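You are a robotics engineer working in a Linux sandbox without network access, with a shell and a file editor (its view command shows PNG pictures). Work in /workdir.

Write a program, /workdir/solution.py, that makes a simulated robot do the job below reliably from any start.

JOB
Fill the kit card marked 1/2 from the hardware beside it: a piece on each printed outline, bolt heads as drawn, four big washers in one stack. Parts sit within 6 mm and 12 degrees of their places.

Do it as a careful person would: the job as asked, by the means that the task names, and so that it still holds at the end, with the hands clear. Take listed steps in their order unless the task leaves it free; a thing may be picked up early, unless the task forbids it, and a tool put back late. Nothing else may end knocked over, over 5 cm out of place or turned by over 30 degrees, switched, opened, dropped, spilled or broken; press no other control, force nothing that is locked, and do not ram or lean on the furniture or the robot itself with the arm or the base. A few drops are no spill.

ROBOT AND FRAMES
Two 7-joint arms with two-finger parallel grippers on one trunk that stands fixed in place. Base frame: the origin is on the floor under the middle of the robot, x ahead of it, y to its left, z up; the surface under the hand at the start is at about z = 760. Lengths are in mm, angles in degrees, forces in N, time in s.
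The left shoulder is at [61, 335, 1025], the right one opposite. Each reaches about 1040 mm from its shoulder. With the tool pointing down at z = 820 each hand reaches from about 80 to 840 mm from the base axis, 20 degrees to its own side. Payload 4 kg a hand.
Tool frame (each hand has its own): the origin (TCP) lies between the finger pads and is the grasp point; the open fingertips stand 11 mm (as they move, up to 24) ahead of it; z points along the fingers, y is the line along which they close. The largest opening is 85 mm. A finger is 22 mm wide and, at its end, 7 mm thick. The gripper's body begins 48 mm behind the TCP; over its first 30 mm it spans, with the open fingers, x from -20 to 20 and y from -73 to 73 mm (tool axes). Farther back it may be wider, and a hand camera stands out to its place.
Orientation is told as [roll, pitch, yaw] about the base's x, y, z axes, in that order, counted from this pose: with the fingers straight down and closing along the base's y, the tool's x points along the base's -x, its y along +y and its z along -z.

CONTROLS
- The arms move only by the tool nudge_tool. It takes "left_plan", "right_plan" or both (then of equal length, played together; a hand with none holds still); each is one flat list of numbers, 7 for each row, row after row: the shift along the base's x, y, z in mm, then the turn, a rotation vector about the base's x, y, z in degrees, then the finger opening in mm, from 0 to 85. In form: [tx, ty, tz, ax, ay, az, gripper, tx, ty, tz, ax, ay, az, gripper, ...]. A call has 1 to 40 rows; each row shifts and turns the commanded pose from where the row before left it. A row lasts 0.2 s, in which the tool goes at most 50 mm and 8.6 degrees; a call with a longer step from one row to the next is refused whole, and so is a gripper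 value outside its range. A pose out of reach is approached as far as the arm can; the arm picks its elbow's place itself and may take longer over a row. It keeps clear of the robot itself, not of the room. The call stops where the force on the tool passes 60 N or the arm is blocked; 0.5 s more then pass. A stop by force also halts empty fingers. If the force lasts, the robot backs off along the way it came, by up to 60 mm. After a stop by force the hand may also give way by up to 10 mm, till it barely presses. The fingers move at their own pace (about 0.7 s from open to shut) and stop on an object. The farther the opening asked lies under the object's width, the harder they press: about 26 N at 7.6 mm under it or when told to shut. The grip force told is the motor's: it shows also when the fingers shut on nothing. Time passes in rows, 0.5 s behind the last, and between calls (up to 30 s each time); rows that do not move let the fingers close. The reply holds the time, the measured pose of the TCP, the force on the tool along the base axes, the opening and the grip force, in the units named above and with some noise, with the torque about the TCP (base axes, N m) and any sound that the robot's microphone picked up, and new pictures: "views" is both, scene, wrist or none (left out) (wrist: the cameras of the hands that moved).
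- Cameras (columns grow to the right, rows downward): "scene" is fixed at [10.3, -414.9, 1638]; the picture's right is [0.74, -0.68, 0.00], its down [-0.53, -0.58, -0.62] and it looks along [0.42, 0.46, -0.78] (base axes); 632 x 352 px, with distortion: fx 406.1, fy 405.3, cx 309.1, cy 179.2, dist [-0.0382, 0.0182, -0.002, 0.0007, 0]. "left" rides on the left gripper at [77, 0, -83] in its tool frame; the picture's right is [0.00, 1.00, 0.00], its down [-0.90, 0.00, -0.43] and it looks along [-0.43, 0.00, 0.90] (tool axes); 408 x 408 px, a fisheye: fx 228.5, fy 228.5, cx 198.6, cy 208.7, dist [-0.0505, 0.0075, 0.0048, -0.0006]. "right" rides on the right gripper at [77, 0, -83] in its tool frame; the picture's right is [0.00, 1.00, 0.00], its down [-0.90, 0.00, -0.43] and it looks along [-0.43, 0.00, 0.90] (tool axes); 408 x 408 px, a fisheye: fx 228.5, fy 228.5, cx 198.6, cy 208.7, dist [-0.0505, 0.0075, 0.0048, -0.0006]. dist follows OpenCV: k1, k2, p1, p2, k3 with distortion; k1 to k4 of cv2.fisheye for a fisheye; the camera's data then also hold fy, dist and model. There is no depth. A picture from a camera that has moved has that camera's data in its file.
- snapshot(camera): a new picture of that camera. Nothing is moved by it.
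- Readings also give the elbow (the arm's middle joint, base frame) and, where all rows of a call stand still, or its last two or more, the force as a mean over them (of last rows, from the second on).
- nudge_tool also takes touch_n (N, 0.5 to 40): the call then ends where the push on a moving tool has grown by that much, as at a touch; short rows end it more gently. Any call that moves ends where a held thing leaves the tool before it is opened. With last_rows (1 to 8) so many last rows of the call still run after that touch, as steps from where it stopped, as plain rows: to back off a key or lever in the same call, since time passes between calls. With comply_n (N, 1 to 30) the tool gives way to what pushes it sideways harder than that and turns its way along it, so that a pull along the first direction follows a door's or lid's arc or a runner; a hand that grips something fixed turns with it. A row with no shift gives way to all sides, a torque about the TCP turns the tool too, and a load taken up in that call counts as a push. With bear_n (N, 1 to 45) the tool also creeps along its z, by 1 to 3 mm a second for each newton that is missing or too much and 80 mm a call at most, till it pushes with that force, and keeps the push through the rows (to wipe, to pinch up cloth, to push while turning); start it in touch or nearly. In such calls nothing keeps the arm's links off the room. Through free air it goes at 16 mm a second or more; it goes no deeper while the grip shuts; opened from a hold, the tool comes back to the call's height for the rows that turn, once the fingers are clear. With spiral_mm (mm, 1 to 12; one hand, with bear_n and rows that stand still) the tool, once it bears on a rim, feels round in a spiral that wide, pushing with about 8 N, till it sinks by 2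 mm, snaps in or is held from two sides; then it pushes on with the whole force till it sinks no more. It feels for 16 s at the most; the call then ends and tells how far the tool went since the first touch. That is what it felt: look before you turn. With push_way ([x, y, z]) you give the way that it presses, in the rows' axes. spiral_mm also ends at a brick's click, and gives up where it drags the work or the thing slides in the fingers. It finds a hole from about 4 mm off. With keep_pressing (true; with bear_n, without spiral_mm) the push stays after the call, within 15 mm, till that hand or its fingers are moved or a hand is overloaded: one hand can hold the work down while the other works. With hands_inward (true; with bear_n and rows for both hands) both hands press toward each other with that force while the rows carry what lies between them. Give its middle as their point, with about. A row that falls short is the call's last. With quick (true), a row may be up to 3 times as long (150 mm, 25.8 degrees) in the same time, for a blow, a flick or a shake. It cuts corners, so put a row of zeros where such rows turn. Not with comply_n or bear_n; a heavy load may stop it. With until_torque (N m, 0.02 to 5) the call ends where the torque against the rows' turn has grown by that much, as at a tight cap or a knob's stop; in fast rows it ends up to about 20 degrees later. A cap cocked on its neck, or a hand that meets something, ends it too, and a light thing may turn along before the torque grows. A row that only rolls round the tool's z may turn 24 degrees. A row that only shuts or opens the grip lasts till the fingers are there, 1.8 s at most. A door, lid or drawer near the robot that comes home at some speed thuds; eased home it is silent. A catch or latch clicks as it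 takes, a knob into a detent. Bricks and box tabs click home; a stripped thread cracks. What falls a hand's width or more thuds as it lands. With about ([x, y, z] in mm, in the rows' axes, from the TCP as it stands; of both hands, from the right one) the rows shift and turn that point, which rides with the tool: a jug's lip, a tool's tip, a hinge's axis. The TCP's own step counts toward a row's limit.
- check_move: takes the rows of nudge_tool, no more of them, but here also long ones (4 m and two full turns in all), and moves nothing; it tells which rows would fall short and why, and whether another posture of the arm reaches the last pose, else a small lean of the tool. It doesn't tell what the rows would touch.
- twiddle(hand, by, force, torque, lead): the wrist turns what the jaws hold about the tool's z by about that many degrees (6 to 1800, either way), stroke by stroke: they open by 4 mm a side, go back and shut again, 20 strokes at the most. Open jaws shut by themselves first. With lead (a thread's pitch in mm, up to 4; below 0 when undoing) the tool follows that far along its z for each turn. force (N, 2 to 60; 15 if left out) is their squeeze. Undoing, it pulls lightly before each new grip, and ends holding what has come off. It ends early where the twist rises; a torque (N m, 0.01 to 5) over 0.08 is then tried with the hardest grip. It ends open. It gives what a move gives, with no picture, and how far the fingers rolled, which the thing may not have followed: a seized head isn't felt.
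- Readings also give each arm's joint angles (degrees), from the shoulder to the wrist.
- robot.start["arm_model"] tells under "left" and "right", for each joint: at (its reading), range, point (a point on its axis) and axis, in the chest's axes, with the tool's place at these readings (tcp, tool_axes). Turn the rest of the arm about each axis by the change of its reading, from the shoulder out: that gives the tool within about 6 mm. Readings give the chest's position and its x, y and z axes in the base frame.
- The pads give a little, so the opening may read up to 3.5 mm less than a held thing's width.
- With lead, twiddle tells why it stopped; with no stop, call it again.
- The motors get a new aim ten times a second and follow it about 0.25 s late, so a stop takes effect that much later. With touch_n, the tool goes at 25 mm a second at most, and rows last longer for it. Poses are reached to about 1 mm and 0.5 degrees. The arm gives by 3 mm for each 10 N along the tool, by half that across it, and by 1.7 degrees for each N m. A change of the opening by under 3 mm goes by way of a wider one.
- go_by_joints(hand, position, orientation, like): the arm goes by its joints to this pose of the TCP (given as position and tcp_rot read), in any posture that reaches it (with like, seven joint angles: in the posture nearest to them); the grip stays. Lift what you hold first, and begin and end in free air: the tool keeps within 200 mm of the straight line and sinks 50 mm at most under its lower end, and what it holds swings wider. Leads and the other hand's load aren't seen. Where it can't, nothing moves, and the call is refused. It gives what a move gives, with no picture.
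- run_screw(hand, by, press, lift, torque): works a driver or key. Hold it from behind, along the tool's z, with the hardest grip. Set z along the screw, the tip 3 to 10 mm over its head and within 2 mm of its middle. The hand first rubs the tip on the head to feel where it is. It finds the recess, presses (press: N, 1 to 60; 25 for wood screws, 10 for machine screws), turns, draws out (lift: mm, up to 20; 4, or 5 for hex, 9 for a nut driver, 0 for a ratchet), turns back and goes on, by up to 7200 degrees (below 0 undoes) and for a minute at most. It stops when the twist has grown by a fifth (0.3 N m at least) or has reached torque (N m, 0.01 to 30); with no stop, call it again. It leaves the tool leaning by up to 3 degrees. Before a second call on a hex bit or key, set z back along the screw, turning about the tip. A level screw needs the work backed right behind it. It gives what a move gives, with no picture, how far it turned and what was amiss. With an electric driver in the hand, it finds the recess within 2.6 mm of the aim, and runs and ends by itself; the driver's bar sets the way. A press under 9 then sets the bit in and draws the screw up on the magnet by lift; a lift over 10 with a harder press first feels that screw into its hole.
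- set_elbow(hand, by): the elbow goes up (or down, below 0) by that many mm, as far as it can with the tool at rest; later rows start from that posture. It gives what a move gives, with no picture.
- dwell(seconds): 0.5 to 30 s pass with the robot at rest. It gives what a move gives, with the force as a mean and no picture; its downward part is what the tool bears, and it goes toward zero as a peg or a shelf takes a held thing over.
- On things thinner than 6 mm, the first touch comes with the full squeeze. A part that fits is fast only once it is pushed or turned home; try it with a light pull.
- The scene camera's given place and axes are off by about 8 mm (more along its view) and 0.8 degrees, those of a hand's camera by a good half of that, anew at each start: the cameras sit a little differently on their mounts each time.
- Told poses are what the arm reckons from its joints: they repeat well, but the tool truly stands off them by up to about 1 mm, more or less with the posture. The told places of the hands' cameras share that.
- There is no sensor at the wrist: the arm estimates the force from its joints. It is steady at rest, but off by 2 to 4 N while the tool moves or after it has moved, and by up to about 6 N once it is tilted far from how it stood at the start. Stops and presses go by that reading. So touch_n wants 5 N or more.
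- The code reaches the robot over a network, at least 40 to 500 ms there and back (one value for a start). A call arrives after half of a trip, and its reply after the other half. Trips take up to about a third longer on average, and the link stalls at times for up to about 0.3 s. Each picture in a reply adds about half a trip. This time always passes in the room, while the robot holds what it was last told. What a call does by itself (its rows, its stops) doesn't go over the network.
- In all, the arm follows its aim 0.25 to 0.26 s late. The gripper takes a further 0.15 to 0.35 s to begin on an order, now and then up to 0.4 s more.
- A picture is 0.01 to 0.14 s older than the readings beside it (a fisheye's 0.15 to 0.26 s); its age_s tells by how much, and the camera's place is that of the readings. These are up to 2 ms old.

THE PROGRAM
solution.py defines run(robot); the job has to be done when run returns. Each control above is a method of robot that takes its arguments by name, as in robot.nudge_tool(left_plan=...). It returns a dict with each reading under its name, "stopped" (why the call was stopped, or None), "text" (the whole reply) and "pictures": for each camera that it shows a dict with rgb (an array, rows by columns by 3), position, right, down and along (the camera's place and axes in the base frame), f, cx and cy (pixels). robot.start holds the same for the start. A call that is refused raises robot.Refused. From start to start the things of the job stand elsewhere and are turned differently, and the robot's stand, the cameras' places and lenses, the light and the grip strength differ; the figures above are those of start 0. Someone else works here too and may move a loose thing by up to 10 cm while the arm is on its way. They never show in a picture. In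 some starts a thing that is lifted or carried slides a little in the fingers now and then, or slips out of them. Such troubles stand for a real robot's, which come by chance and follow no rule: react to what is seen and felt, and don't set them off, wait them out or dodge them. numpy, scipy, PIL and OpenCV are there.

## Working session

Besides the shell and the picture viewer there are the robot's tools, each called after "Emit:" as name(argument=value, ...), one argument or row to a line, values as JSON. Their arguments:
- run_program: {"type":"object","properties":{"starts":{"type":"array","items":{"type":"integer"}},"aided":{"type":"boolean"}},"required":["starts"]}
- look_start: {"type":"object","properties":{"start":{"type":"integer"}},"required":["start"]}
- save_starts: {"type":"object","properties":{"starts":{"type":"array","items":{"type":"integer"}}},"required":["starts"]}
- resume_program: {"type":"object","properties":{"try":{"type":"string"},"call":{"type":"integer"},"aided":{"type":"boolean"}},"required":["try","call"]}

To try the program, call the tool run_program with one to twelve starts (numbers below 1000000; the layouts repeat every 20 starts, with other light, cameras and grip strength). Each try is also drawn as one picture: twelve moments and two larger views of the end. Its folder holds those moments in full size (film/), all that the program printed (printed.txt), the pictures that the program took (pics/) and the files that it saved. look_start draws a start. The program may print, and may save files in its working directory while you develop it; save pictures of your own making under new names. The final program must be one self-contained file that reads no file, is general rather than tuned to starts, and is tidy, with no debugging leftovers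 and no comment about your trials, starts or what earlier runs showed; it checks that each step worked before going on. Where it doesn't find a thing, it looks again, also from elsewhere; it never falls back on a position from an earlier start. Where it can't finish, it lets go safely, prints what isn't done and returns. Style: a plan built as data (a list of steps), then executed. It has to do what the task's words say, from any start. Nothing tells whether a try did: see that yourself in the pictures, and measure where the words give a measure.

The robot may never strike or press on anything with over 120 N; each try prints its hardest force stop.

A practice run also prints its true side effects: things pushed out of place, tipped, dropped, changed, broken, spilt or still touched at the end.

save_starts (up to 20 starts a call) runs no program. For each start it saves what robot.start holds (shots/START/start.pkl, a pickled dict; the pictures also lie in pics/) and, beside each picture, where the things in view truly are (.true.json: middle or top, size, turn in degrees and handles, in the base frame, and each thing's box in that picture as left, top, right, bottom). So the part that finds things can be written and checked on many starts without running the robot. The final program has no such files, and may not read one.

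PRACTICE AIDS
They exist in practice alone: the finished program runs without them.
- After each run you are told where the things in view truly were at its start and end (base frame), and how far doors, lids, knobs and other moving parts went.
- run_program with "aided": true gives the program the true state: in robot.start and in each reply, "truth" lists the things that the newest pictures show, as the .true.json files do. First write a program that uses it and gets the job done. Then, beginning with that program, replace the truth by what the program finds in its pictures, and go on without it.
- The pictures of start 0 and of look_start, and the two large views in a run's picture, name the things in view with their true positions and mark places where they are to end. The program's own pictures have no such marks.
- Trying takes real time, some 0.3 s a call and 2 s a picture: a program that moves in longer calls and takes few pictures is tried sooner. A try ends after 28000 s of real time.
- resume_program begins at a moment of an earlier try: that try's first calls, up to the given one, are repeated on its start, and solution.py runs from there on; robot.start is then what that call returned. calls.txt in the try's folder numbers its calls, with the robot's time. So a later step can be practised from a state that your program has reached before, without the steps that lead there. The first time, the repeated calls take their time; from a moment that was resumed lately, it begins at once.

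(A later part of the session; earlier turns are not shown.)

```bash
cd /workdir && cat src/a_head.py src/b_view.py src/c_card.py
```

```text
"""Fill kit card 1/2 with the bolts, nuts and washers that lie beside it.

The hand cameras are calibrated on the card's print, and parts are found by fitting their
outlines to the pictures. The job is a list of steps (make_plan) that Job.execute carries out.
Lengths are in mm, angles in degrees, places in the base frame.
"""
import contextlib
import copy
import itertools
from collections import deque, namedtuple
from dataclasses import dataclass

import cv2
import numpy as np
from scipy.optimize import least_squares
from scipy.spatial import cKDTree
from scipy.spatial.transform import Rotation

# ---------------------------------------------------------------- the kit

BENCH_Z = 760.0
CARD_Z = BENCH_Z + 3.0
RIDGE_Z = BENCH_Z + 20.0  # top of the strip that carries the washers
STRIP_LENGTH = 200.0
CARD_HALF = np.array([119.0, 100.0])

# The boxes printed on card 1/2, in the card's own axes: left, bottom, right, top.
CARD_BOXES = [(-107.8, 11.1, 59.2, 80.1), (-107.8, -22.8, 5.4, 6.2), (-107.8, -79.6, 8.4, -28.7),
              (22.3, -79.6, 105.1, -44.6), (66.1, -22.8, 107.1, 18.2)]

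# What to expect on crossing an edge outward, as weights for: redder, lighter, and any change
# of light that is not a printed line.
UNSEEN = (0.0, 0.0, 0.0)
BORDER = (1.0, 0.0, 0.5)
HOLE = (-1.0, 0.0, 0.5)
LIGHTER = (0.0, 1.5, 0.0)
INTO_WALL = (-0.5, -1.0, 0.0)
OUT_OF_WALL = (0.5, 1.0, 0.0)

# drums: the convex pieces along a part's axis (a bolt's runs from head to tip), each as
#     (sides, corner radius, from, to).
# border: the kind of edge round the drums.
# rings: further circles, as (radius, height, edge on the camera's side, edge on the far side).
# rest, droop: height of the middle and slope of the axis of a part that lies on a flat surface.
# width, hold: size between the fingers, and where along a bolt they take it.
# period: the turn after which the part looks the same.
Kind = namedtuple("Kind", "name drums border rings rest droop width hold period")


def bolt(name, length, shank, head, head_height, droop, hold):
    neck = head_height - length / 2
    drums = ((6, head / np.sqrt(3), 0.6 - length / 2, neck),  # both ends are chamfered
             (20, shank / 2, neck, length / 2 - shank / 8))
    rest = shank / 2 + length / 2 * np.sin(np.radians(droop)) - 0.2
    return Kind(name, drums, BORDER, (), rest, droop, shank, hold, 360)


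THICK = bolt("thick bolt", 150, 16, 24, 10, droop=1.7, hold=-6)
HANDLE = bolt("handle bolt", 97.5, 12, 18, 7.5, droop=2, hold=-4.5)
STUBBY_LENGTH = 42.5
STUBBY = bolt("stubby bolt", STUBBY_LENGTH, 12, 18, 7.5, droop=5.5, hold=2)
NUT = Kind("lock nut", ((6, 13.9, -7.5, 4), (24, 11.4, 4, 7.5)), BORDER, ((7, 7.5, LIGHTER, LIGHTER),),
           rest=8, droop=0, width=24, hold=0, period=60)
WASHER = Kind("washer", ((32, 15.1, -1.5, 1.5),), UNSEEN, ((15.1, 1.5, BORDER, BORDER), (8.5, 1.5, HOLE, HOLE)),
              rest=1.5, droop=0, width=30, hold=0, period=30)


def stack(count):
    """Washers on the white card show by their darker walls. The pose is the top washer's."""
    foot = 1.5 - 3 * count
    rings = ((15.1, foot, OUT_OF_WALL, UNSEEN), (15.1, 1.5, INTO_WALL, (0.3, 0.0, 0.5)),
             (8.5, 1.5, (0.0, 0.5, 0.3), OUT_OF_WALL))
    return WASHER._replace(drums=((32, 15.1, foot, 1.5),), rings=rings, rest=-foot)


# A printed outline: its place and turn in the card's axes, and how many pieces it takes.
Slot = namedtuple("Slot", "name kind u v turn pieces")
STACK = Slot("washer stack", WASHER, 87, -2, 0, 4)
SLOTS = [*(Slot(f"thick bolt {i + 1}", THICK, -24, v, 0, 1) for i, v in enumerate((63, 29))),
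         Slot("handle bolt", HANDLE, -51, -8, 0, 1),
         *(Slot(f"stubby bolt {i + 1}", STUBBY, -93 + 29 * i, -54, 90, 1) for i in range(4)),
         *(Slot(f"lock nut {i + 1}", NUT, u, -62, 0, 1) for i, u in enumerate((43, 85))),
         STACK]


# ---------------------------------------------------------------- geometry

HALF_TURN = np.array([0, 0, 0, 0, 0, 180.0])


def wrap(angle, period=360.0):
    return (angle + period / 2) % period - period / 2


def heading(angle):
    return np.array([np.cos(np.radians(angle)), np.sin(np.radians(angle))])


def bearing(vector):
    return np.degrees(np.arctan2(vector[1], vector[0]))


def distance(a, b):
    """Distance seen from above."""
    return float(np.hypot(a[0] - b[0], a[1] - b[1]))


def rotation(pose):
    """A pose is [x, y, z, roll, pitch, yaw]; several may be given as rows."""
    return Rotation.from_euler("xyz", np.asarray(pose, float)[..., 3:], degrees=True)


def to_base(pose, points):
    pose = np.asarray(pose, float)
    return points @ np.swapaxes(rotation(pose).as_matrix(), -1, -2) + pose[..., None, :3]


def to_local(pose, points):
    return (points - pose[:3]) @ rotation(pose).as_matrix()


def at_height(pose, z):
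    return np.r_[pose[:2], z, pose[3:]]


def follow(pose, old, new, period=360.0):
    """The pose carried along by a thing that has shifted and turned on the bench from old to new."""
    turn = wrap(new[5] - old[5], period)
    x, y = pose[:2] - old[:2]
    return np.r_[new[:2] + x * heading(turn) + y * heading(turn + 90), pose[2:5], pose[5] + turn]


def box_corners(low, high):
    return np.array(list(itertools.product(*zip(low, high))), float)


def climb(score, pose, reach, step, rounds=3):
    """The best pose on a grid round the given one, refined on finer grids, and its score."""
    pose, reach, step = (np.array(a, float) for a in (pose, reach, step))
    for _ in range(rounds + 1):
        counts = np.round(reach / step).astype(int)
        axes = [np.arange(-n, n + 1) * s for n, s in zip(counts, step)]
        poses = pose + np.stack(np.meshgrid(*axes), -1).reshape(-1, 6)
        scores = np.concatenate([score(poses[i:i + 1000]) for i in range(0, len(poses), 1000)])
        pose = poses[scores.argmax()]
        step = step / 2
        reach = np.where(counts > 0, step * (2 if np.count_nonzero(counts) < 4 else 1), 0)
    return pose, float(scores.max())


def fingertip(opening):
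    """How far the fingertips stand ahead of the TCP; they swing on an arc."""
    return min(24.0, np.sqrt(57.5 ** 2 - max(0.0, opening / 2 - 5.5) ** 2) - 33.0)


def hand_boxes(opening):
    """The fingers and their links as boxes round the TCP, in the axes of an upright hand at yaw 0."""
    half, tip = opening / 2, -fingertip(opening)
    left = [((-11, half, tip), (11, half + 7.5, tip + 38)),
            ((-14, half, tip + 32), (14, half + 27, tip + 55)),
            ((-20, 0.5 * half, tip + 55), (20, 0.6 * half + 44, tip + 72)),
            ((-20, 0, tip + 72), (20, 0.25 * half + 62, 100))]
    right = [((low[0], -high[1], low[2]), (high[0], -low[1], high[2])) for low, high in left]
    return np.array(left + right, float)


# ---------------------------------------------------------------- pictures

def lookup(image, pixels):
    """Bilinear samples at pixels (..., 2); zero outside the image."""
    grid = pixels.reshape(-1, pixels.shape[-2], 2).astype(np.float32)
    values = cv2.remap(image, grid, None, cv2.INTER_LINEAR)
    return values.reshape(pixels.shape[:-1] + image.shape[2:])


def disc(size):
    return cv2.getStructuringElement(cv2.MORPH_ELLIPSE, (size, size))


def blur(image, sigma):
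    return cv2.GaussianBlur(image, (0, 0), sigma)


def fill_hull(image, pixels, value):
    hull = cv2.convexHull(np.round(pixels * 16).astype(np.int32))
    cv2.fillConvexPoly(image, hull, value, shift=4)


def level_grid(centre, half, cell, z):
    """Points of a level square; columns run along x and rows along y."""
    steps = np.arange(-half, half + cell / 2, cell)
    x, y = np.meshgrid(centre[0] + steps, centre[1] + steps)
    return np.stack([x, y, np.full_like(x, z)], -1)


class View:
    """One picture of a hand camera, with its geometry and the maps that the searches use."""

    def __init__(self, reply, side, mount):
        self.picture = reply["pictures"][side]
        self.focal = np.array([self.picture["f"], self.picture["fy"]])
        self.centre = np.array([self.picture["cx"], self.picture["cy"]])
        self.position, self.axes = self._pose(mount)
        self.colour = np.log(np.asarray(self.picture["rgb"], np.float32) + 10)
        self.light = self.colour.mean(2)
        self.redness = self.colour[..., 0] - self.colour[..., 1]  # zinc has less than wood or card
        unprinted = cv2.morphologyEx(self.light, cv2.MORPH_CLOSE, disc(5))
        self.clear = self._clear_pixels(reply, side)
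        self.ink = blur(np.minimum(unprinted - self.light, 0.4), 1.0) * self.clear
        slopes = [cv2.Sobel(blur(image, 0.7), cv2.CV_32F, *order) / 8
                  for image in (self.redness, self.light, unprinted) for order in ((1, 0), (0, 1))]
        self.slopes = np.dstack(slopes) * self.clear[..., None]

    def _pose(self, mount):
        """The told camera pose, corrected by a shift and a rotation vector in the camera's axes."""
        told = np.stack([self.picture[key] for key in ("right", "down", "along")], 1)
        turn = Rotation.from_rotvec(mount[3:], degrees=True).as_matrix()
        return np.asarray(self.picture["position"]) + told @ mount[:3], told @ turn

    def remounted(self, mount):
        view = copy.copy(self)
        view.position, view.axes = self._pose(mount)
        return view

    def _clear_pixels(self, reply, side):
        """1 where neither the hand nor the rim of the lens hides the bench."""
        rows, columns = np.indices(self.light.shape)
        radius = np.hypot(columns - self.centre[0], rows - self.centre[1]) / self.focal[0]
        hidden = ((radius > 0.85) & (self.light < np.log(18))).astype(np.uint8)
        hand = np.r_[reply[side + "_position"], reply[side + "_tcp_rot"]]
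        for low, high in hand_boxes(reply[side + "_gripper_width"]):
            fill_hull(hidden, self.project(to_base(hand, box_corners(low, high))), 1)
        hidden[[0, -1]] = hidden[:, [0, -1]] = 1
        return 1 - cv2.dilate(hidden, disc(9)).astype(np.float32)

    def _stretch(self, angle):
        return np.polyval([*self.picture["dist"][::-1], 1.0], angle * angle)

    def project(self, points):
        rays = (points - self.position) @ self.axes
        across = np.hypot(rays[..., 0], rays[..., 1]) + 1e-9
        angle = np.minimum(np.arctan2(across, rays[..., 2]), 1.6)
        return self.centre + self.focal * rays[..., :2] * (angle * self._stretch(angle) / across)[..., None]

    def on_level(self, pixels, z):
        """Where the rays through the pixels meet the height z."""
        offsets = (pixels - self.centre) / self.focal
        angle = radius = np.linalg.norm(offsets, axis=-1, keepdims=True) + 1e-9
        for _ in range(8):
            angle = radius / self._stretch(angle)
        rays = np.concatenate([offsets / radius * np.sin(angle), np.cos(angle)], -1) @ self.axes.T
        return self.position + rays * (z - self.position[2]) / rays[..., 2:]

    def slide(self, point, z):
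        """The point at height z that looks the same from this camera."""
        ray = point - self.position
        return self.position + ray * (z - self.position[2]) / ray[2]

    def sees(self, points):
        return lookup(self.clear, self.project(points)) > 0.99


# ---------------------------------------------------------------- the card

def box_line_points():
    """Points along the printed boxes, and the direction across the line at each."""
    points, normals = [], []
    for left, bottom, right, top in CARD_BOXES:
        for u in np.arange(left + 4, right - 3, 5):
            points += [(u, bottom, 0), (u, top, 0)]
            normals += [(0, 1, 0)] * 2
        for v in np.arange(bottom + 4, top - 3, 4):
            points += [(left, v, 0), (right, v, 0)]
            normals += [(1, 0, 0)] * 2
    return np.array(points, float), np.array(normals, float)


LINE_POINTS, LINE_NORMALS = box_line_points()


def off_card(card, points):
    """How far points lie outside the card's edge; negative on the card."""
    return (np.abs(to_local(card, points)[..., :2]) - CARD_HALF).max(-1)


def edge_points(card):
    grid = to_base(card, level_grid((0, 0), 120, 3.0, 0.0).reshape(-1, 3))
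    return grid[np.abs(off_card(card, grid) + 4) < 4]


def trace_lines(view, card, reach):
    """Which of the box points have a dark line within reach, and that line's pixels."""
    step, flank = 0.2, 9
    across = np.arange(-reach - flank * step, reach + (flank + 0.5) * step, step)
    along = LINE_NORMALS[:, None, None, [1, 0, 2]] * np.linspace(-2, 2, 5)[:, None]
    points = LINE_POINTS[:, None, None] + LINE_NORMALS[:, None, None] * across[:, None, None] + along
    pixels = view.project(to_base(card, points.reshape(len(points), -1, 3)))
    light = lookup(view.light, pixels).reshape(points.shape[:3]).mean(2)
    before, line, after = light[:, :-2 * flank], light[:, flank:-flank], light[:, 2 * flank:]
    best = (before + after - 2 * line).argmax(1)
    rows = np.arange(len(best))
    depth = (np.minimum(before, after) - line)[rows, best]
    found = ((depth > 0.04) & (np.abs(before - after)[rows, best] < 0.3) & (best > 0)
             & (best < line.shape[1] - 1) & (lookup(view.clear, pixels).min(1) > 0.99))
    return found, pixels.reshape(*points.shape[:3], 2)[rows, best + flank, 2][found]


def line_errors(view, card, found, pixels):
    seen = to_local(card, view.on_level(pixels, card[2]))
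    return ((seen - LINE_POINTS[found]) * LINE_NORMALS[found]).sum(1)


def fit_card(view, guess, calibrated=True):
    """The card's pose near a guess, and the share of the printed lines in view that agree with it.
    To a camera that is not yet calibrated the card may seem to lie at another height."""
    def ink(poses):
        return lookup(view.ink, view.project(to_base(poses, LINE_POINTS[::3]))).mean(1)

    heights = [CARD_Z] if calibrated else CARD_Z + np.arange(-24, 25, 4)
    starts = [np.r_[view.slide(guess[:3], height), guess[3:]] for height in heights]
    fits = [climb(ink, start, [7.5, 7.5, 0, 0, 0, 3], [1.5, 1.5, 1, 1, 1, 1], rounds=1) for start in starts]
    card = max(fits, key=lambda fit: fit[1])[0]
    free = np.eye(6)[[0, 1, 5] if calibrated else [0, 1, 2, 5]]
    found, pixels = trace_lines(view, card, 2.0)
    if found.sum() < 30:
        return card, 0.0
    fit = least_squares(lambda x: line_errors(view, card + x @ free, found, pixels), np.zeros(len(free)),
                        loss="cauchy", f_scale=0.3)
    card = card + fit.x @ free
    agreeing = LINE_NORMALS[found][np.abs(fit.fun) < 0.7].sum(0)[:2]
    in_view = LINE_NORMALS[view.sees(to_base(card, LINE_POINTS))].sum(0)[:2]
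    return card, float((agreeing / np.maximum(in_view, 35)).min())


def white_rectangles(view, count=3):
    """Poses of the likeliest card-sized white patches, the best first."""
    cell = 4.0
    grid = level_grid(view.position, 560, cell, CARD_Z)
    pixels = view.project(grid)
    clear = lookup(view.clear, pixels)
    colour = lookup(view.colour, pixels)
    warmth = colour[..., 0] - colour[..., 2]
    bright = np.percentile(colour[..., 2][clear > 0.5], 98)
    neutral = np.median(warmth[(clear > 0.5) & (colour[..., 2] > bright - 0.25)])
    white = np.clip((colour[..., 2] - bright + 0.8) / 0.4, 0, 1) * (np.abs(warmth - neutral) < 0.22)
    evidence = ((2 * white - 1) * clear).astype(np.float32)
    patch = level_grid((0, 0), 184, cell, 0.0)
    turns = np.arange(0, 180, 3)
    scores = []
    for turn in turns:
        outside = off_card(np.array([0, 0, 0, 0, 0, turn], float), patch)
        kernel = np.select([outside < -16, outside < 0, outside < 16], [0.3, 1.0, -1.0], 0.0)
        scores.append(cv2.filter2D(evidence, -1, kernel.astype(np.float32), borderType=cv2.BORDER_CONSTANT))
    best, best_turn = np.max(scores, 0), turns[np.argmax(scores, 0)]
    for _ in range(count):
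        peak = np.unravel_index(best.argmax(), best.shape)
        yield np.r_[grid[peak], 0, 0, best_turn[peak]]
        best[np.linalg.norm(grid - grid[peak], axis=-1) < 60] = -np.inf


def find_card(view, last=None, calibrated=True, needed=0.45):
    """The card's pose, or None where no patch in view bears the print of card 1/2."""
    if last is not None:
        card, share = fit_card(view, last, calibrated)
        if share >= needed:
            return card
    for patch in white_rectangles(view):
        fits = [fit_card(view, guess, calibrated) for guess in (patch, patch + HALF_TURN)]
        card, share = max(fits, key=lambda fit: fit[1])
        if share >= needed:
            return card
    return None


def calibrate_mount(sightings):
    """The camera mount and card pose that make (view, card) pairs agree, and the worst view's error."""
    free = np.eye(6)[[0, 1, 5]]
    first = at_height(sightings[0][1], CARD_Z)
    prior = np.r_[[0.05] * 3, [0.5] * 3]

    def corrected(x):
        return [(view.remounted(x[:6]), first + x[6:] @ free) for view, _ in sightings]

    def errors(x):
        return [line_errors(*sighting, *trace) for sighting, trace in zip(corrected(x), traces)]

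    x, estimates = np.zeros(9), sightings
    for loss in ("soft_l1", "cauchy"):
        traces = [trace_lines(view, card, 1.6) for view, card in estimates]
        if min(found.sum() for found, _ in traces) < 60:
            return x[:6], first, np.inf
        x = least_squares(lambda x: np.concatenate(errors(x) + [x[:6] * prior]), x, loss=loss, f_scale=0.3).x
        estimates = corrected(x)
    return x[:6], estimates[0][1], max(np.percentile(np.abs(error), 80) for error in errors(x))
```

```bash
cd /workdir && cat src/d_parts.py src/e_arm.py
```

```text
# ---------------------------------------------------------------- the parts

SURE = 1.5  # edge score from which a fit counts as a part
FAINT = 0.9  # the same for bright washers on the white card
LEANING_LEVELS = (BENCH_Z + 8, BENCH_Z + 15)


@dataclass(eq=False)
class Part:
    kind: Kind
    pose: np.ndarray
    score: float = 0.0


def is_bolt(kind):
    return kind.period == 360


def is_washer(kind):
    return kind.name == WASHER.name


def resting_pose(kind, place, yaw, surface):
    return np.array([place[0], place[1], surface + kind.rest, 0, kind.droop, yaw], float)


def circle(kind, sides, radius, level):
    """Corners of a regular polygon round the part's axis, in the part's axes."""
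    a, b = radius * heading(np.arange(sides) * 360 / sides)
    level = np.full(sides, float(level))
    return np.stack([level, a, b] if is_bolt(kind) else [a, b, level], 1)


def drum_corners(kind):
    return [np.vstack([circle(kind, sides, radius, end) for end in ends]) for sides, radius, *ends in kind.drums]


def outline(view, kind, pose):
    """Points on the part's visible edges (in its own axes), their outward directions in the
    picture, and weights that give the edges along and across a bolt an equal say."""
    def pixels(points):
        return view.project(to_base(pose, points))

    sight = Rotation.align_vectors([[0, 0, 1]], [pose[:3] - view.position])[0]

    def flat(points):
        rays = sight.apply(to_base(pose, points) - view.position)
        return (200 * rays[:, :2] / rays[:, 2:]).astype(np.float32)

    hulls = [corners[cv2.convexHull(flat(corners), returnPoints=False)[:, 0]] for corners in drum_corners(kind)]
    loops = [(hull, kind.border, kind.border, [h for h in hulls if h is not hull]) for hull in hulls]
    loops += [(circle(kind, 32, radius, level), near, far, []) for radius, level, near, far in kind.rings]
    camera = to_local(pose, view.position)
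    points, normals, weights, edges = [], [], [], []
    for corners, near, far, covers in loops:
        sides = np.roll(corners, -1, 0) - corners
        counts = np.ceil(np.linalg.norm(sides, axis=1) / 3.5).astype(int)
        steps = np.repeat(sides / counts[:, None], counts, 0)
        loop = corners[0] + np.cumsum(steps, 0) - steps / 2
        tangents = pixels(loop + steps / 2) - pixels(loop - steps / 2)
        lengths = np.linalg.norm(tangents, axis=1) + 1e-9
        winding = np.sign(cv2.contourArea(flat(corners), oriented=True))
        edge = np.where(((camera - loop) * loop)[:, :2].sum(1, keepdims=True) > 0, near, far)
        shown = edge.any(1)
        for cover in map(flat, covers):
            shown &= [cv2.pointPolygonTest(cover, tuple(map(float, p)), False) < 0 for p in flat(loop)]
        points.append(loop[shown])
        normals.append((winding * tangents[:, ::-1] * [1, -1] / lengths[:, None])[shown])
        weights.append(lengths[shown])
        edges.append(edge[shown])
    points, normals, weights, edges = map(np.concatenate, (points, normals, weights, edges))
    if is_bolt(kind):
        (_, _, _, neck), (_, _, _, tip) = kind.drums
        groups = np.digitize(points[:, 0], [neck + 0.1, tip - 0.1])
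        weights = weights * (np.array([0.4, 0.4, 0.2]) / np.maximum(np.bincount(groups, weights, 3), 1))[groups]
    return points, normals, edges * weights[:, None] / weights.sum()


def edge_scorer(views, kind, pose):
    """A function that rates poses near the given one by how well their edges show in the views."""
    outlines = [outline(view, kind, pose) for view in views]

    def score(poses):
        total = 0.0
        for view, (points, normals, weights) in zip(views, outlines):
            slopes = lookup(view.slopes, view.project(to_base(poses, points)))
            across = slopes[..., 0::2] * normals[:, :1] + slopes[..., 1::2] * normals[:, 1:]
            tint, light, unprinted = np.moveaxis(np.arcsinh(across / [0.012, 0.04, 0.04]), -1, 0)
            cues = (tint, light, np.abs(unprinted))
            total = total + sum(cue @ weight for cue, weight in zip(cues, weights.T))
        return total / len(views)

    return score


def head_shine(views, kind, pose):
    """How much lighter the top of a bolt's head is than its thread."""
    (_, head, start, _), (_, shank, _, end) = kind.drums
    tops = np.array([[(x + inward * step, radius * side, 0.85 * radius)
                      for step in (2, 4, 6) for side in np.linspace(-0.65, 0.65, 7)]
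                     for x, inward, radius in ((start, 1, head), (end, -1.5, shank))])
    light = np.mean([lookup(view.light, view.project(to_base(pose, tops))).mean(1) for view in views], 0)
    return float(np.clip(light[0] - light[1], -0.4, 0.4))


def fit_part(views, guess, reach):
    """The part refitted within reach of the guess, and a bolt farther along its axis."""
    kind, pose = guess.kind, guess.pose
    length = kind.drums[-1][3] - kind.drums[0][2]
    swing, swing_step = (min(16, 150 * reach / length), 150 / length) if is_bolt(kind) else (0, 1)
    pose, _ = climb(edge_scorer(views, kind, pose), pose, [reach, reach, 0, 0, 0, swing],
                    [1, 1, 1, 1, 1, swing_step], rounds=2)
    if is_bolt(kind):
        slid = pose + np.outer(np.arange(-24, 25), [*heading(pose[5]), 0, 0, 0, 0])
        pose = slid[edge_scorer(views, kind, pose)(slid).argmax()]
    turns = range(-30, 30, 2) if kind is NUT else [0]
    starts = [pose + [0, 0, 0, 0, 0, turn] for turn in turns]
    fits = [climb(edge_scorer(views, kind, start), start, [0.8, 0.8, 0, 0, 0, swing and swing_step],
                  [0.4, 0.4, 1, 1, 1, swing_step / 2], rounds=2) for start in starts]
    pose, score = max(fits, key=lambda fit: fit[1])
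    return Part(kind, pose, score + (0.5 * head_shine(views, kind, pose) if is_bolt(kind) else 0))


def confirm_part(views, guess, reach):
    """The part as it lies near the guess, a bolt either way round; None where there is none."""
    fit = fit_part(views, guess, reach)
    if is_bolt(guess.kind):
        flipped = fit_part(views, Part(guess.kind, fit.pose + HALF_TURN), 6)
        fit = flipped if flipped.score > fit.score + 0.15 else fit
    faint = is_washer(fit.kind) and fit.kind is not WASHER
    return fit if fit.score > (FAINT if faint else SURE) else None


def triangulate(views, view, part):
    """A part found in one view, confirmed in all that show it. They tell, too, whether a washer
    lies on the bench or on the ridge, or leans on the strip between them."""
    views = best_views(views, part)
    if not views:
        return None
    if part.kind is WASHER:
        fits = {level: fit_part(views, Part(WASHER, np.r_[view.slide(part.pose[:3], level + 1.5), 0, 0, 0]), 3)
                for level in (BENCH_Z, RIDGE_Z, *LEANING_LEVELS)}
        part = fits[max(fits, key=lambda level: fits[level].score - 0.2 * (level in LEANING_LEVELS))]
    return confirm_part(views, part, 3)


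def surface_points(part):
    """Points all over a part, a few mm apart."""
    rings = [circle(part.kind, min(sides, 12), radius, level) for sides, radius, start, end in part.kind.drums
             for level in np.linspace(start, end, int((end - start) / 6) + 2)]
    return to_base(part.pose, np.vstack(rings))


def axis_points(part):
    """Points along a bolt, or the middle of a round part."""
    half = part.kind.drums[-1][3] - 4 if is_bolt(part.kind) else 0
    return to_base(part.pose, np.linspace([-half, 0, 0], [half, 0, 0], int(half / 3) + 1))


def overlap(part, other):
    """Whether two parts would lie in one another, seen from above."""
    gaps, _ = cKDTree(axis_points(other)[:, :2]).query(axis_points(part)[:, :2])
    return gaps.min() < 0.38 * (part.kind.width + other.kind.width)


def best_views(views, part):
    """The views that show the whole part, and not too flatly."""
    return [view for view in views if view.sees(surface_points(part)).mean() > 0.95
            and distance(view.position, part.pose) < 0.85 * (view.position[2] - part.pose[2])]


def merit(part):
    """Ranks rival fits; a long bolt goes before the shorter one that fits a piece of it."""
    return (part.score - 1) * max(part.kind.drums[-1][3], 20) ** 0.5


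def greyness(view, card):
    """How far each pixel's colour is from that of the bench or the card; bare metal exceeds 1."""
    pixels = np.moveaxis(np.indices(view.light.shape)[::-1], 0, -1)
    ground = view.on_level(pixels, CARD_Z)
    near = (view.clear > 0) & (np.linalg.norm((ground - view.position)[..., :2], axis=-1) < 300)
    paper = off_card(card, ground) < 3
    warmth = blur(view.colour[..., 0] - view.colour[..., 2], 0.7)
    result = np.zeros_like(warmth)
    for area, tint, usual, step in ((~paper, warmth, 70, 0.5), (paper, blur(view.redness, 1.2), 55, 0.05)):
        if (near & area).any():
            result[area] = (np.percentile(tint[near & area], usual) - tint[area]) / step
    return result * view.clear


def likely_places(blob, grid, kind):
    """Where the kind's footprint covers a blob best, as (place, yaw); both ways round for a bolt."""
    cell = grid[0, 1, 0] - grid[0, 0, 0]
    half = np.array([kind.drums[-1][3], kind.width / 2]) if is_bolt(kind) else np.full(2, kind.width / 2)
    if blob.sum() * cell ** 2 < half.prod():
        return []
    patch = level_grid((0, 0), cell * np.ceil((half[0] + 5) / cell), cell, 0.0)[..., :2]
    best = (0.3, None, None)
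    for yaw in np.arange(0, 180, 250 / half[0]) if is_bolt(kind) else [0]:
        local = np.abs(patch @ np.stack([heading(yaw), heading(yaw + 90)], 1))
        outside = (local - half).max(-1) if is_bolt(kind) else np.abs(np.hypot(*local.T).T - half[0] + 3.5) - 3.5
        inside, band = outside < 0, (outside > 1.5) & (outside < 5) & (local.max(-1) > 8)
        kernel = (inside / inside.sum() - 0.5 * band / band.sum()).astype(np.float32)
        cover = cv2.filter2D(blob.astype(np.float32), -1, kernel, borderType=cv2.BORDER_CONSTANT)
        if cover.max() > best[0]:
            best = (cover.max(), grid[np.unravel_index(cover.argmax(), cover.shape)], yaw)
    _, place, yaw = best
    return [] if place is None else [(place, yaw + flip) for flip in ((0, 180) if is_bolt(kind) else (0,))]


def guesses_for(view, card, kinds, blob, grid):
    for kind in kinds:
        for place, yaw in likely_places(blob, grid, kind):
            on_card = off_card(card, place) < 0
            for surface in [CARD_Z] if on_card else [BENCH_Z, RIDGE_Z] if kind is WASHER else [BENCH_Z]:
                look = stack(1) if kind is WASHER and on_card else kind
                yield Part(look, resting_pose(kind, view.slide(place, surface + kind.rest), yaw, surface))


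def silhouette(view, part):
    cover = np.zeros(view.light.shape, np.uint8)
    for corners in drum_corners(part.kind):
        fill_hull(cover, view.project(to_base(part.pose, corners)), 1)
    return cover


def bench_area(ground):
    """The convex area that the largest patch of bare bench and card spans."""
    ground = cv2.morphologyEx(ground.astype(np.uint8), cv2.MORPH_OPEN, disc(5))
    patches, _ = cv2.findContours(ground, cv2.RETR_EXTERNAL, cv2.CHAIN_APPROX_SIMPLE)
    area = np.zeros_like(ground)
    if patches:
        fill_hull(area, max(patches, key=cv2.contourArea), 1)
    return cv2.erode(area, disc(3))


def detect_parts(view, card, kinds, known):
    """Parts of these kinds that lie wholly in the picture, apart from the known ones. A grey patch
    counts only where it has bench or card round it and such parts account for most of it."""
    cell = 1.5
    grey = greyness(view, card)
    metal = (grey > 1).astype(np.uint8)
    grid = level_grid(view.position, 1.2 * (view.position[2] - BENCH_Z), cell, BENCH_Z + 12)
    pixels = view.project(grid)
    bench = bench_area((lookup(grey, pixels) < 0.6) & view.sees(grid))
    cut_off = cv2.erode(view.sees(grid).astype(np.uint8), disc(5), borderValue=0) == 0

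    def erase(part):
        metal[cv2.dilate(silhouette(view, part), disc(7)) > 0] = 0

    def explain(blob, window):
        found, area = [], blob.sum()
        while len(found) < 4:
            fits = [fit_part([view], guess, 6) for guess in guesses_for(view, card, kinds, blob, grid[window])]
            fits = [fit for fit in fits if fit.score > SURE and metal[silhouette(view, fit) > 0].mean() > 0.25]
            if not fits:
                break
            found.append(max(fits, key=merit))
            erase(found[-1])
            blob = blob & (lookup(metal, pixels[window]) > 0)
        return found if blob.sum() < 0.35 * area else []

    for part in known:
        erase(part)
    joined = cv2.morphologyEx(lookup(metal, pixels) & bench, cv2.MORPH_CLOSE, disc(3))
    count, labels, stats, _ = cv2.connectedComponentsWithStats(joined)
    parts = []
    for label in range(1, count):
        left, top, width, height, area = stats[label]
        window = np.s_[max(top - 8, 0):top + height + 8, max(left - 8, 0):left + width + 8]
        blob = labels[window] == label
        if not 120 < area * cell ** 2 < 9000 or cut_off[window][blob].any():
            continue
        around = np.greater(*(cv2.dilate(blob.astype(np.uint8), disc(size)) for size in (17, 9)))
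        if np.percentile(lookup(grey, pixels[window])[around], 50) < 0.6:
            parts += explain(blob, window)
    return parts


def stray_washer(views, card, known):
    """The likeliest washer on the card's free ground, where its colour doesn't give it away."""
    tiles = np.array(list(itertools.product(range(-105, 106, 30), range(-90, 91, 30), [0])), float)
    fits = [fit_part(views, Part(stack(1), resting_pose(WASHER, place, 0, CARD_Z)), 15)
            for place in to_base(card, tiles)]
    fits = [fit for fit in fits if fit.score > FAINT and not any(overlap(fit, part) for part in known)]
    return max(fits, key=lambda fit: fit.score, default=None)


def strip_points(first, last):
    """Points on the strip's ridge and foot, as far as it may run on beyond two washers that it carries."""
    half = STRIP_LENGTH - 25 - distance(first, last) / 2
    profile = ((-22, 11), (-14, 11), (-7, 20), (0, 20), (7, 20), (14, 11), (22, 11))
    points = [(along, across, height) for along in np.arange(-half, half + 1, 5) for across, height in profile]
    return to_base(np.r_[(first + last)[:2] / 2, BENCH_Z, 0, 0, bearing(last - first)], np.reshape(points, (-1, 3)))


def bin_points(view, card):
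    """Points on the walls of the blue and red bins, whose rims overhang their feet."""
    grid = level_grid(view.position, 300, 3.0, BENCH_Z)
    red, green, blue = np.moveaxis(lookup(view.colour, view.project(grid)), -1, 0)
    bench = view.sees(grid) & (off_card(card, grid) > 3)
    wood = bench & (off_card(card, grid) < 30)
    redness, blueness = (tint - np.median(tint[wood]) for tint in (red - green, blue - green))
    bins = (bench & ((redness > 0.3) | (blueness > 0.48)) & (grid[..., 0] > card[0] + 90)).astype(np.uint8)
    core = cv2.morphologyEx(bins * ((redness > 0.42) | (blueness > 0.6)), cv2.MORPH_OPEN, disc(3))
    bins = cv2.dilate(cv2.morphologyEx(bins, cv2.MORPH_OPEN, disc(3)) & cv2.dilate(core, disc(15)), disc(9))
    rim = bins > cv2.erode(bins, disc(3))
    return np.vstack([grid[rim] + [0, 0, height] for height in (30, 50, 70, 90)])


# ---------------------------------------------------------------- the arms

SHOULDER = np.array([60.0, 330.0, 1025.0])
WRIST = np.array([[0.0, 0.0, 309.5]])  # in the axes of the upright hand
REACH = (250.0, 725.0)  # from the shoulder to the wrist
TRAVEL_Z = BENCH_Z + 66  # the fingers, and what they hold, pass over every part
ROW_TURN = 8.2
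MOST_ROWS = 40
UPRIGHT_ELBOW = [0, 10, 0, 105, 0, 65, 0]


class Mishap(Exception):
    """A step did not go as intended."""


def rows_needed(change, stride):
    return np.maximum(np.linalg.norm(change[..., :3], axis=-1) / stride,
                      np.linalg.norm(change[..., 3:], axis=-1) / ROW_TURN)


class Arm:
    """One arm. Its aim is the pose last asked for, with the yaw counted on as the wrist winds."""

    def __init__(self, robot, side):
        self.robot, self.side, self.reply = robot, side, robot.start
        self.sign = 1 if side == "left" else -1
        self.shoulder = SHOULDER * [1, self.sign, 1]
        self.aim = self.measured_pose()
        self.opening = 85.0
        self.mount = np.zeros(6)
        self.calibrated = False

    def read(self, name):
        return self.reply[f"{self.side}_{name}"]

    def easy_yaw(self, place):
        """The yaw at which the wrist is in the middle of its range."""
        return bearing(place[:2] - self.shoulder[:2]) + 180

    def measured_pose(self):
        pose = np.r_[self.read("position"), self.read("tcp_rot")]
        wound = self.easy_yaw(pose) - self.sign * self.read("joint angles")[6]
        pose[5] = wound + wrap(pose[5] - wound)
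        return pose

    def overreach(self, poses):
        span = np.linalg.norm(to_base(poses, WRIST)[..., 0, :] - self.shoulder, axis=-1)
        return np.abs(span - np.clip(span, *REACH))

    def within_reach(self, pose):
        """The pose, shifted toward or away from the shoulder as far as is needed."""
        outward = [*heading(self.easy_yaw(pose)), 0, 0, 0, 0]
        poses = pose + np.outer(sorted(range(-300, 301, 5), key=abs), outward)
        return poses[self.overreach(poses).argmin()]

    def move(self, *poses, opening=None, stride=45.0, rest=0, touch=None, exact=True, views="none"):
        """Go through the poses, easing in and out of each. With touch, the move may end early."""
        self.opening = self.opening if opening is None else opening
        path = [self.aim]
        for pose in poses:
            count = int(rows_needed(pose - path[-1], stride)) + 1
            path += list(path[-1] + np.outer(np.r_[np.arange(0.5, count) / count, 1], pose - path[-1]))
        path = np.array(path + path[-1:] * rest)
        turns = (rotation(path[1:]) * rotation(path[:-1]).inv()).as_rotvec(degrees=True)
        rows = np.c_[np.diff(path[:, :3], axis=0), turns, np.full(len(turns), self.opening)]
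        for first in range(0, len(rows), MOST_ROWS):
            call = {f"{self.side}_plan": rows[first:first + MOST_ROWS].ravel().tolist(),
                    "views": views if first + MOST_ROWS >= len(rows) else "none"}
            try:
                self.reply = self.robot.nudge_tool(**call, **({"touch_n": touch} if touch else {}))
            except self.robot.Refused as refusal:
                self.aim = self.measured_pose()
                raise Mishap(f"a move was refused ({refusal})") from refusal
            if self.reply["stopped"]:
                break
        miss = self.measured_pose() - path[-1]
        arrived = not self.reply["stopped"] and np.abs(miss).max() < 4
        self.aim = path[-1] + miss * (0.5 if arrived else 1.0)
        if not touch and (self.reply["stopped"] or exact and not arrived):
            raise Mishap(f"the {self.side} hand stopped short ({self.reply['stopped'] or 'out of reach'})")

    def is_twisted(self):
        """Whether the upper arm has rolled so far that a shoulder joint may soon meet its stop."""
        return abs(self.read("joint angles")[2]) > 80

    def untwist(self, pose):
        """Go to a pose in free air, with the elbow upright if that can be had."""
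        try:
            self.reply = self.robot.go_by_joints(hand=self.side, position=pose[:3].tolist(),
                                                 orientation=wrap(pose[3:]).tolist(), like=UPRIGHT_ELBOW)
            self.aim = self.measured_pose()
        except self.robot.Refused:
            self.move(pose, exact=False)

    def look(self, *poses, **how):
        self.move(*poses, rest=2, views="wrist", **how)
        if self.side not in self.reply["pictures"]:
            self.reply = {**self.reply, "pictures": self.robot.snapshot(camera=self.side)["pictures"]}
        return View(self.reply, self.side, self.mount)

    def lower(self, pose, stride=4.0):
        """Go down gently; tells how far above the pose the hand came to rest."""
        self.move(pose, stride=stride, rest=1, touch=8)
        return self.read("position")[2] - pose[2]

    def rise(self, z=TRAVEL_Z):
        if self.aim[2] < z - 2:
            self.move(at_height(self.aim, z), stride=20, exact=False)

    def set_fingers(self, opening):
        self.move(opening=opening, rest=1, exact=False)

    def let_go(self):
        self.set_fingers(min(self.read("gripper_width") + 7, 85))

    def is_holding(self):
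        return self.read("gripper_force") > 2 and self.read("gripper_width") > 1.5

    def check_hold(self, width):
        apart = self.read("gripper_width")
        if not -3.5 < apart - width < 1.8:
            raise Mishap(f"the fingers are {apart:.0f} mm apart where {width:.0f} mm were due")
```

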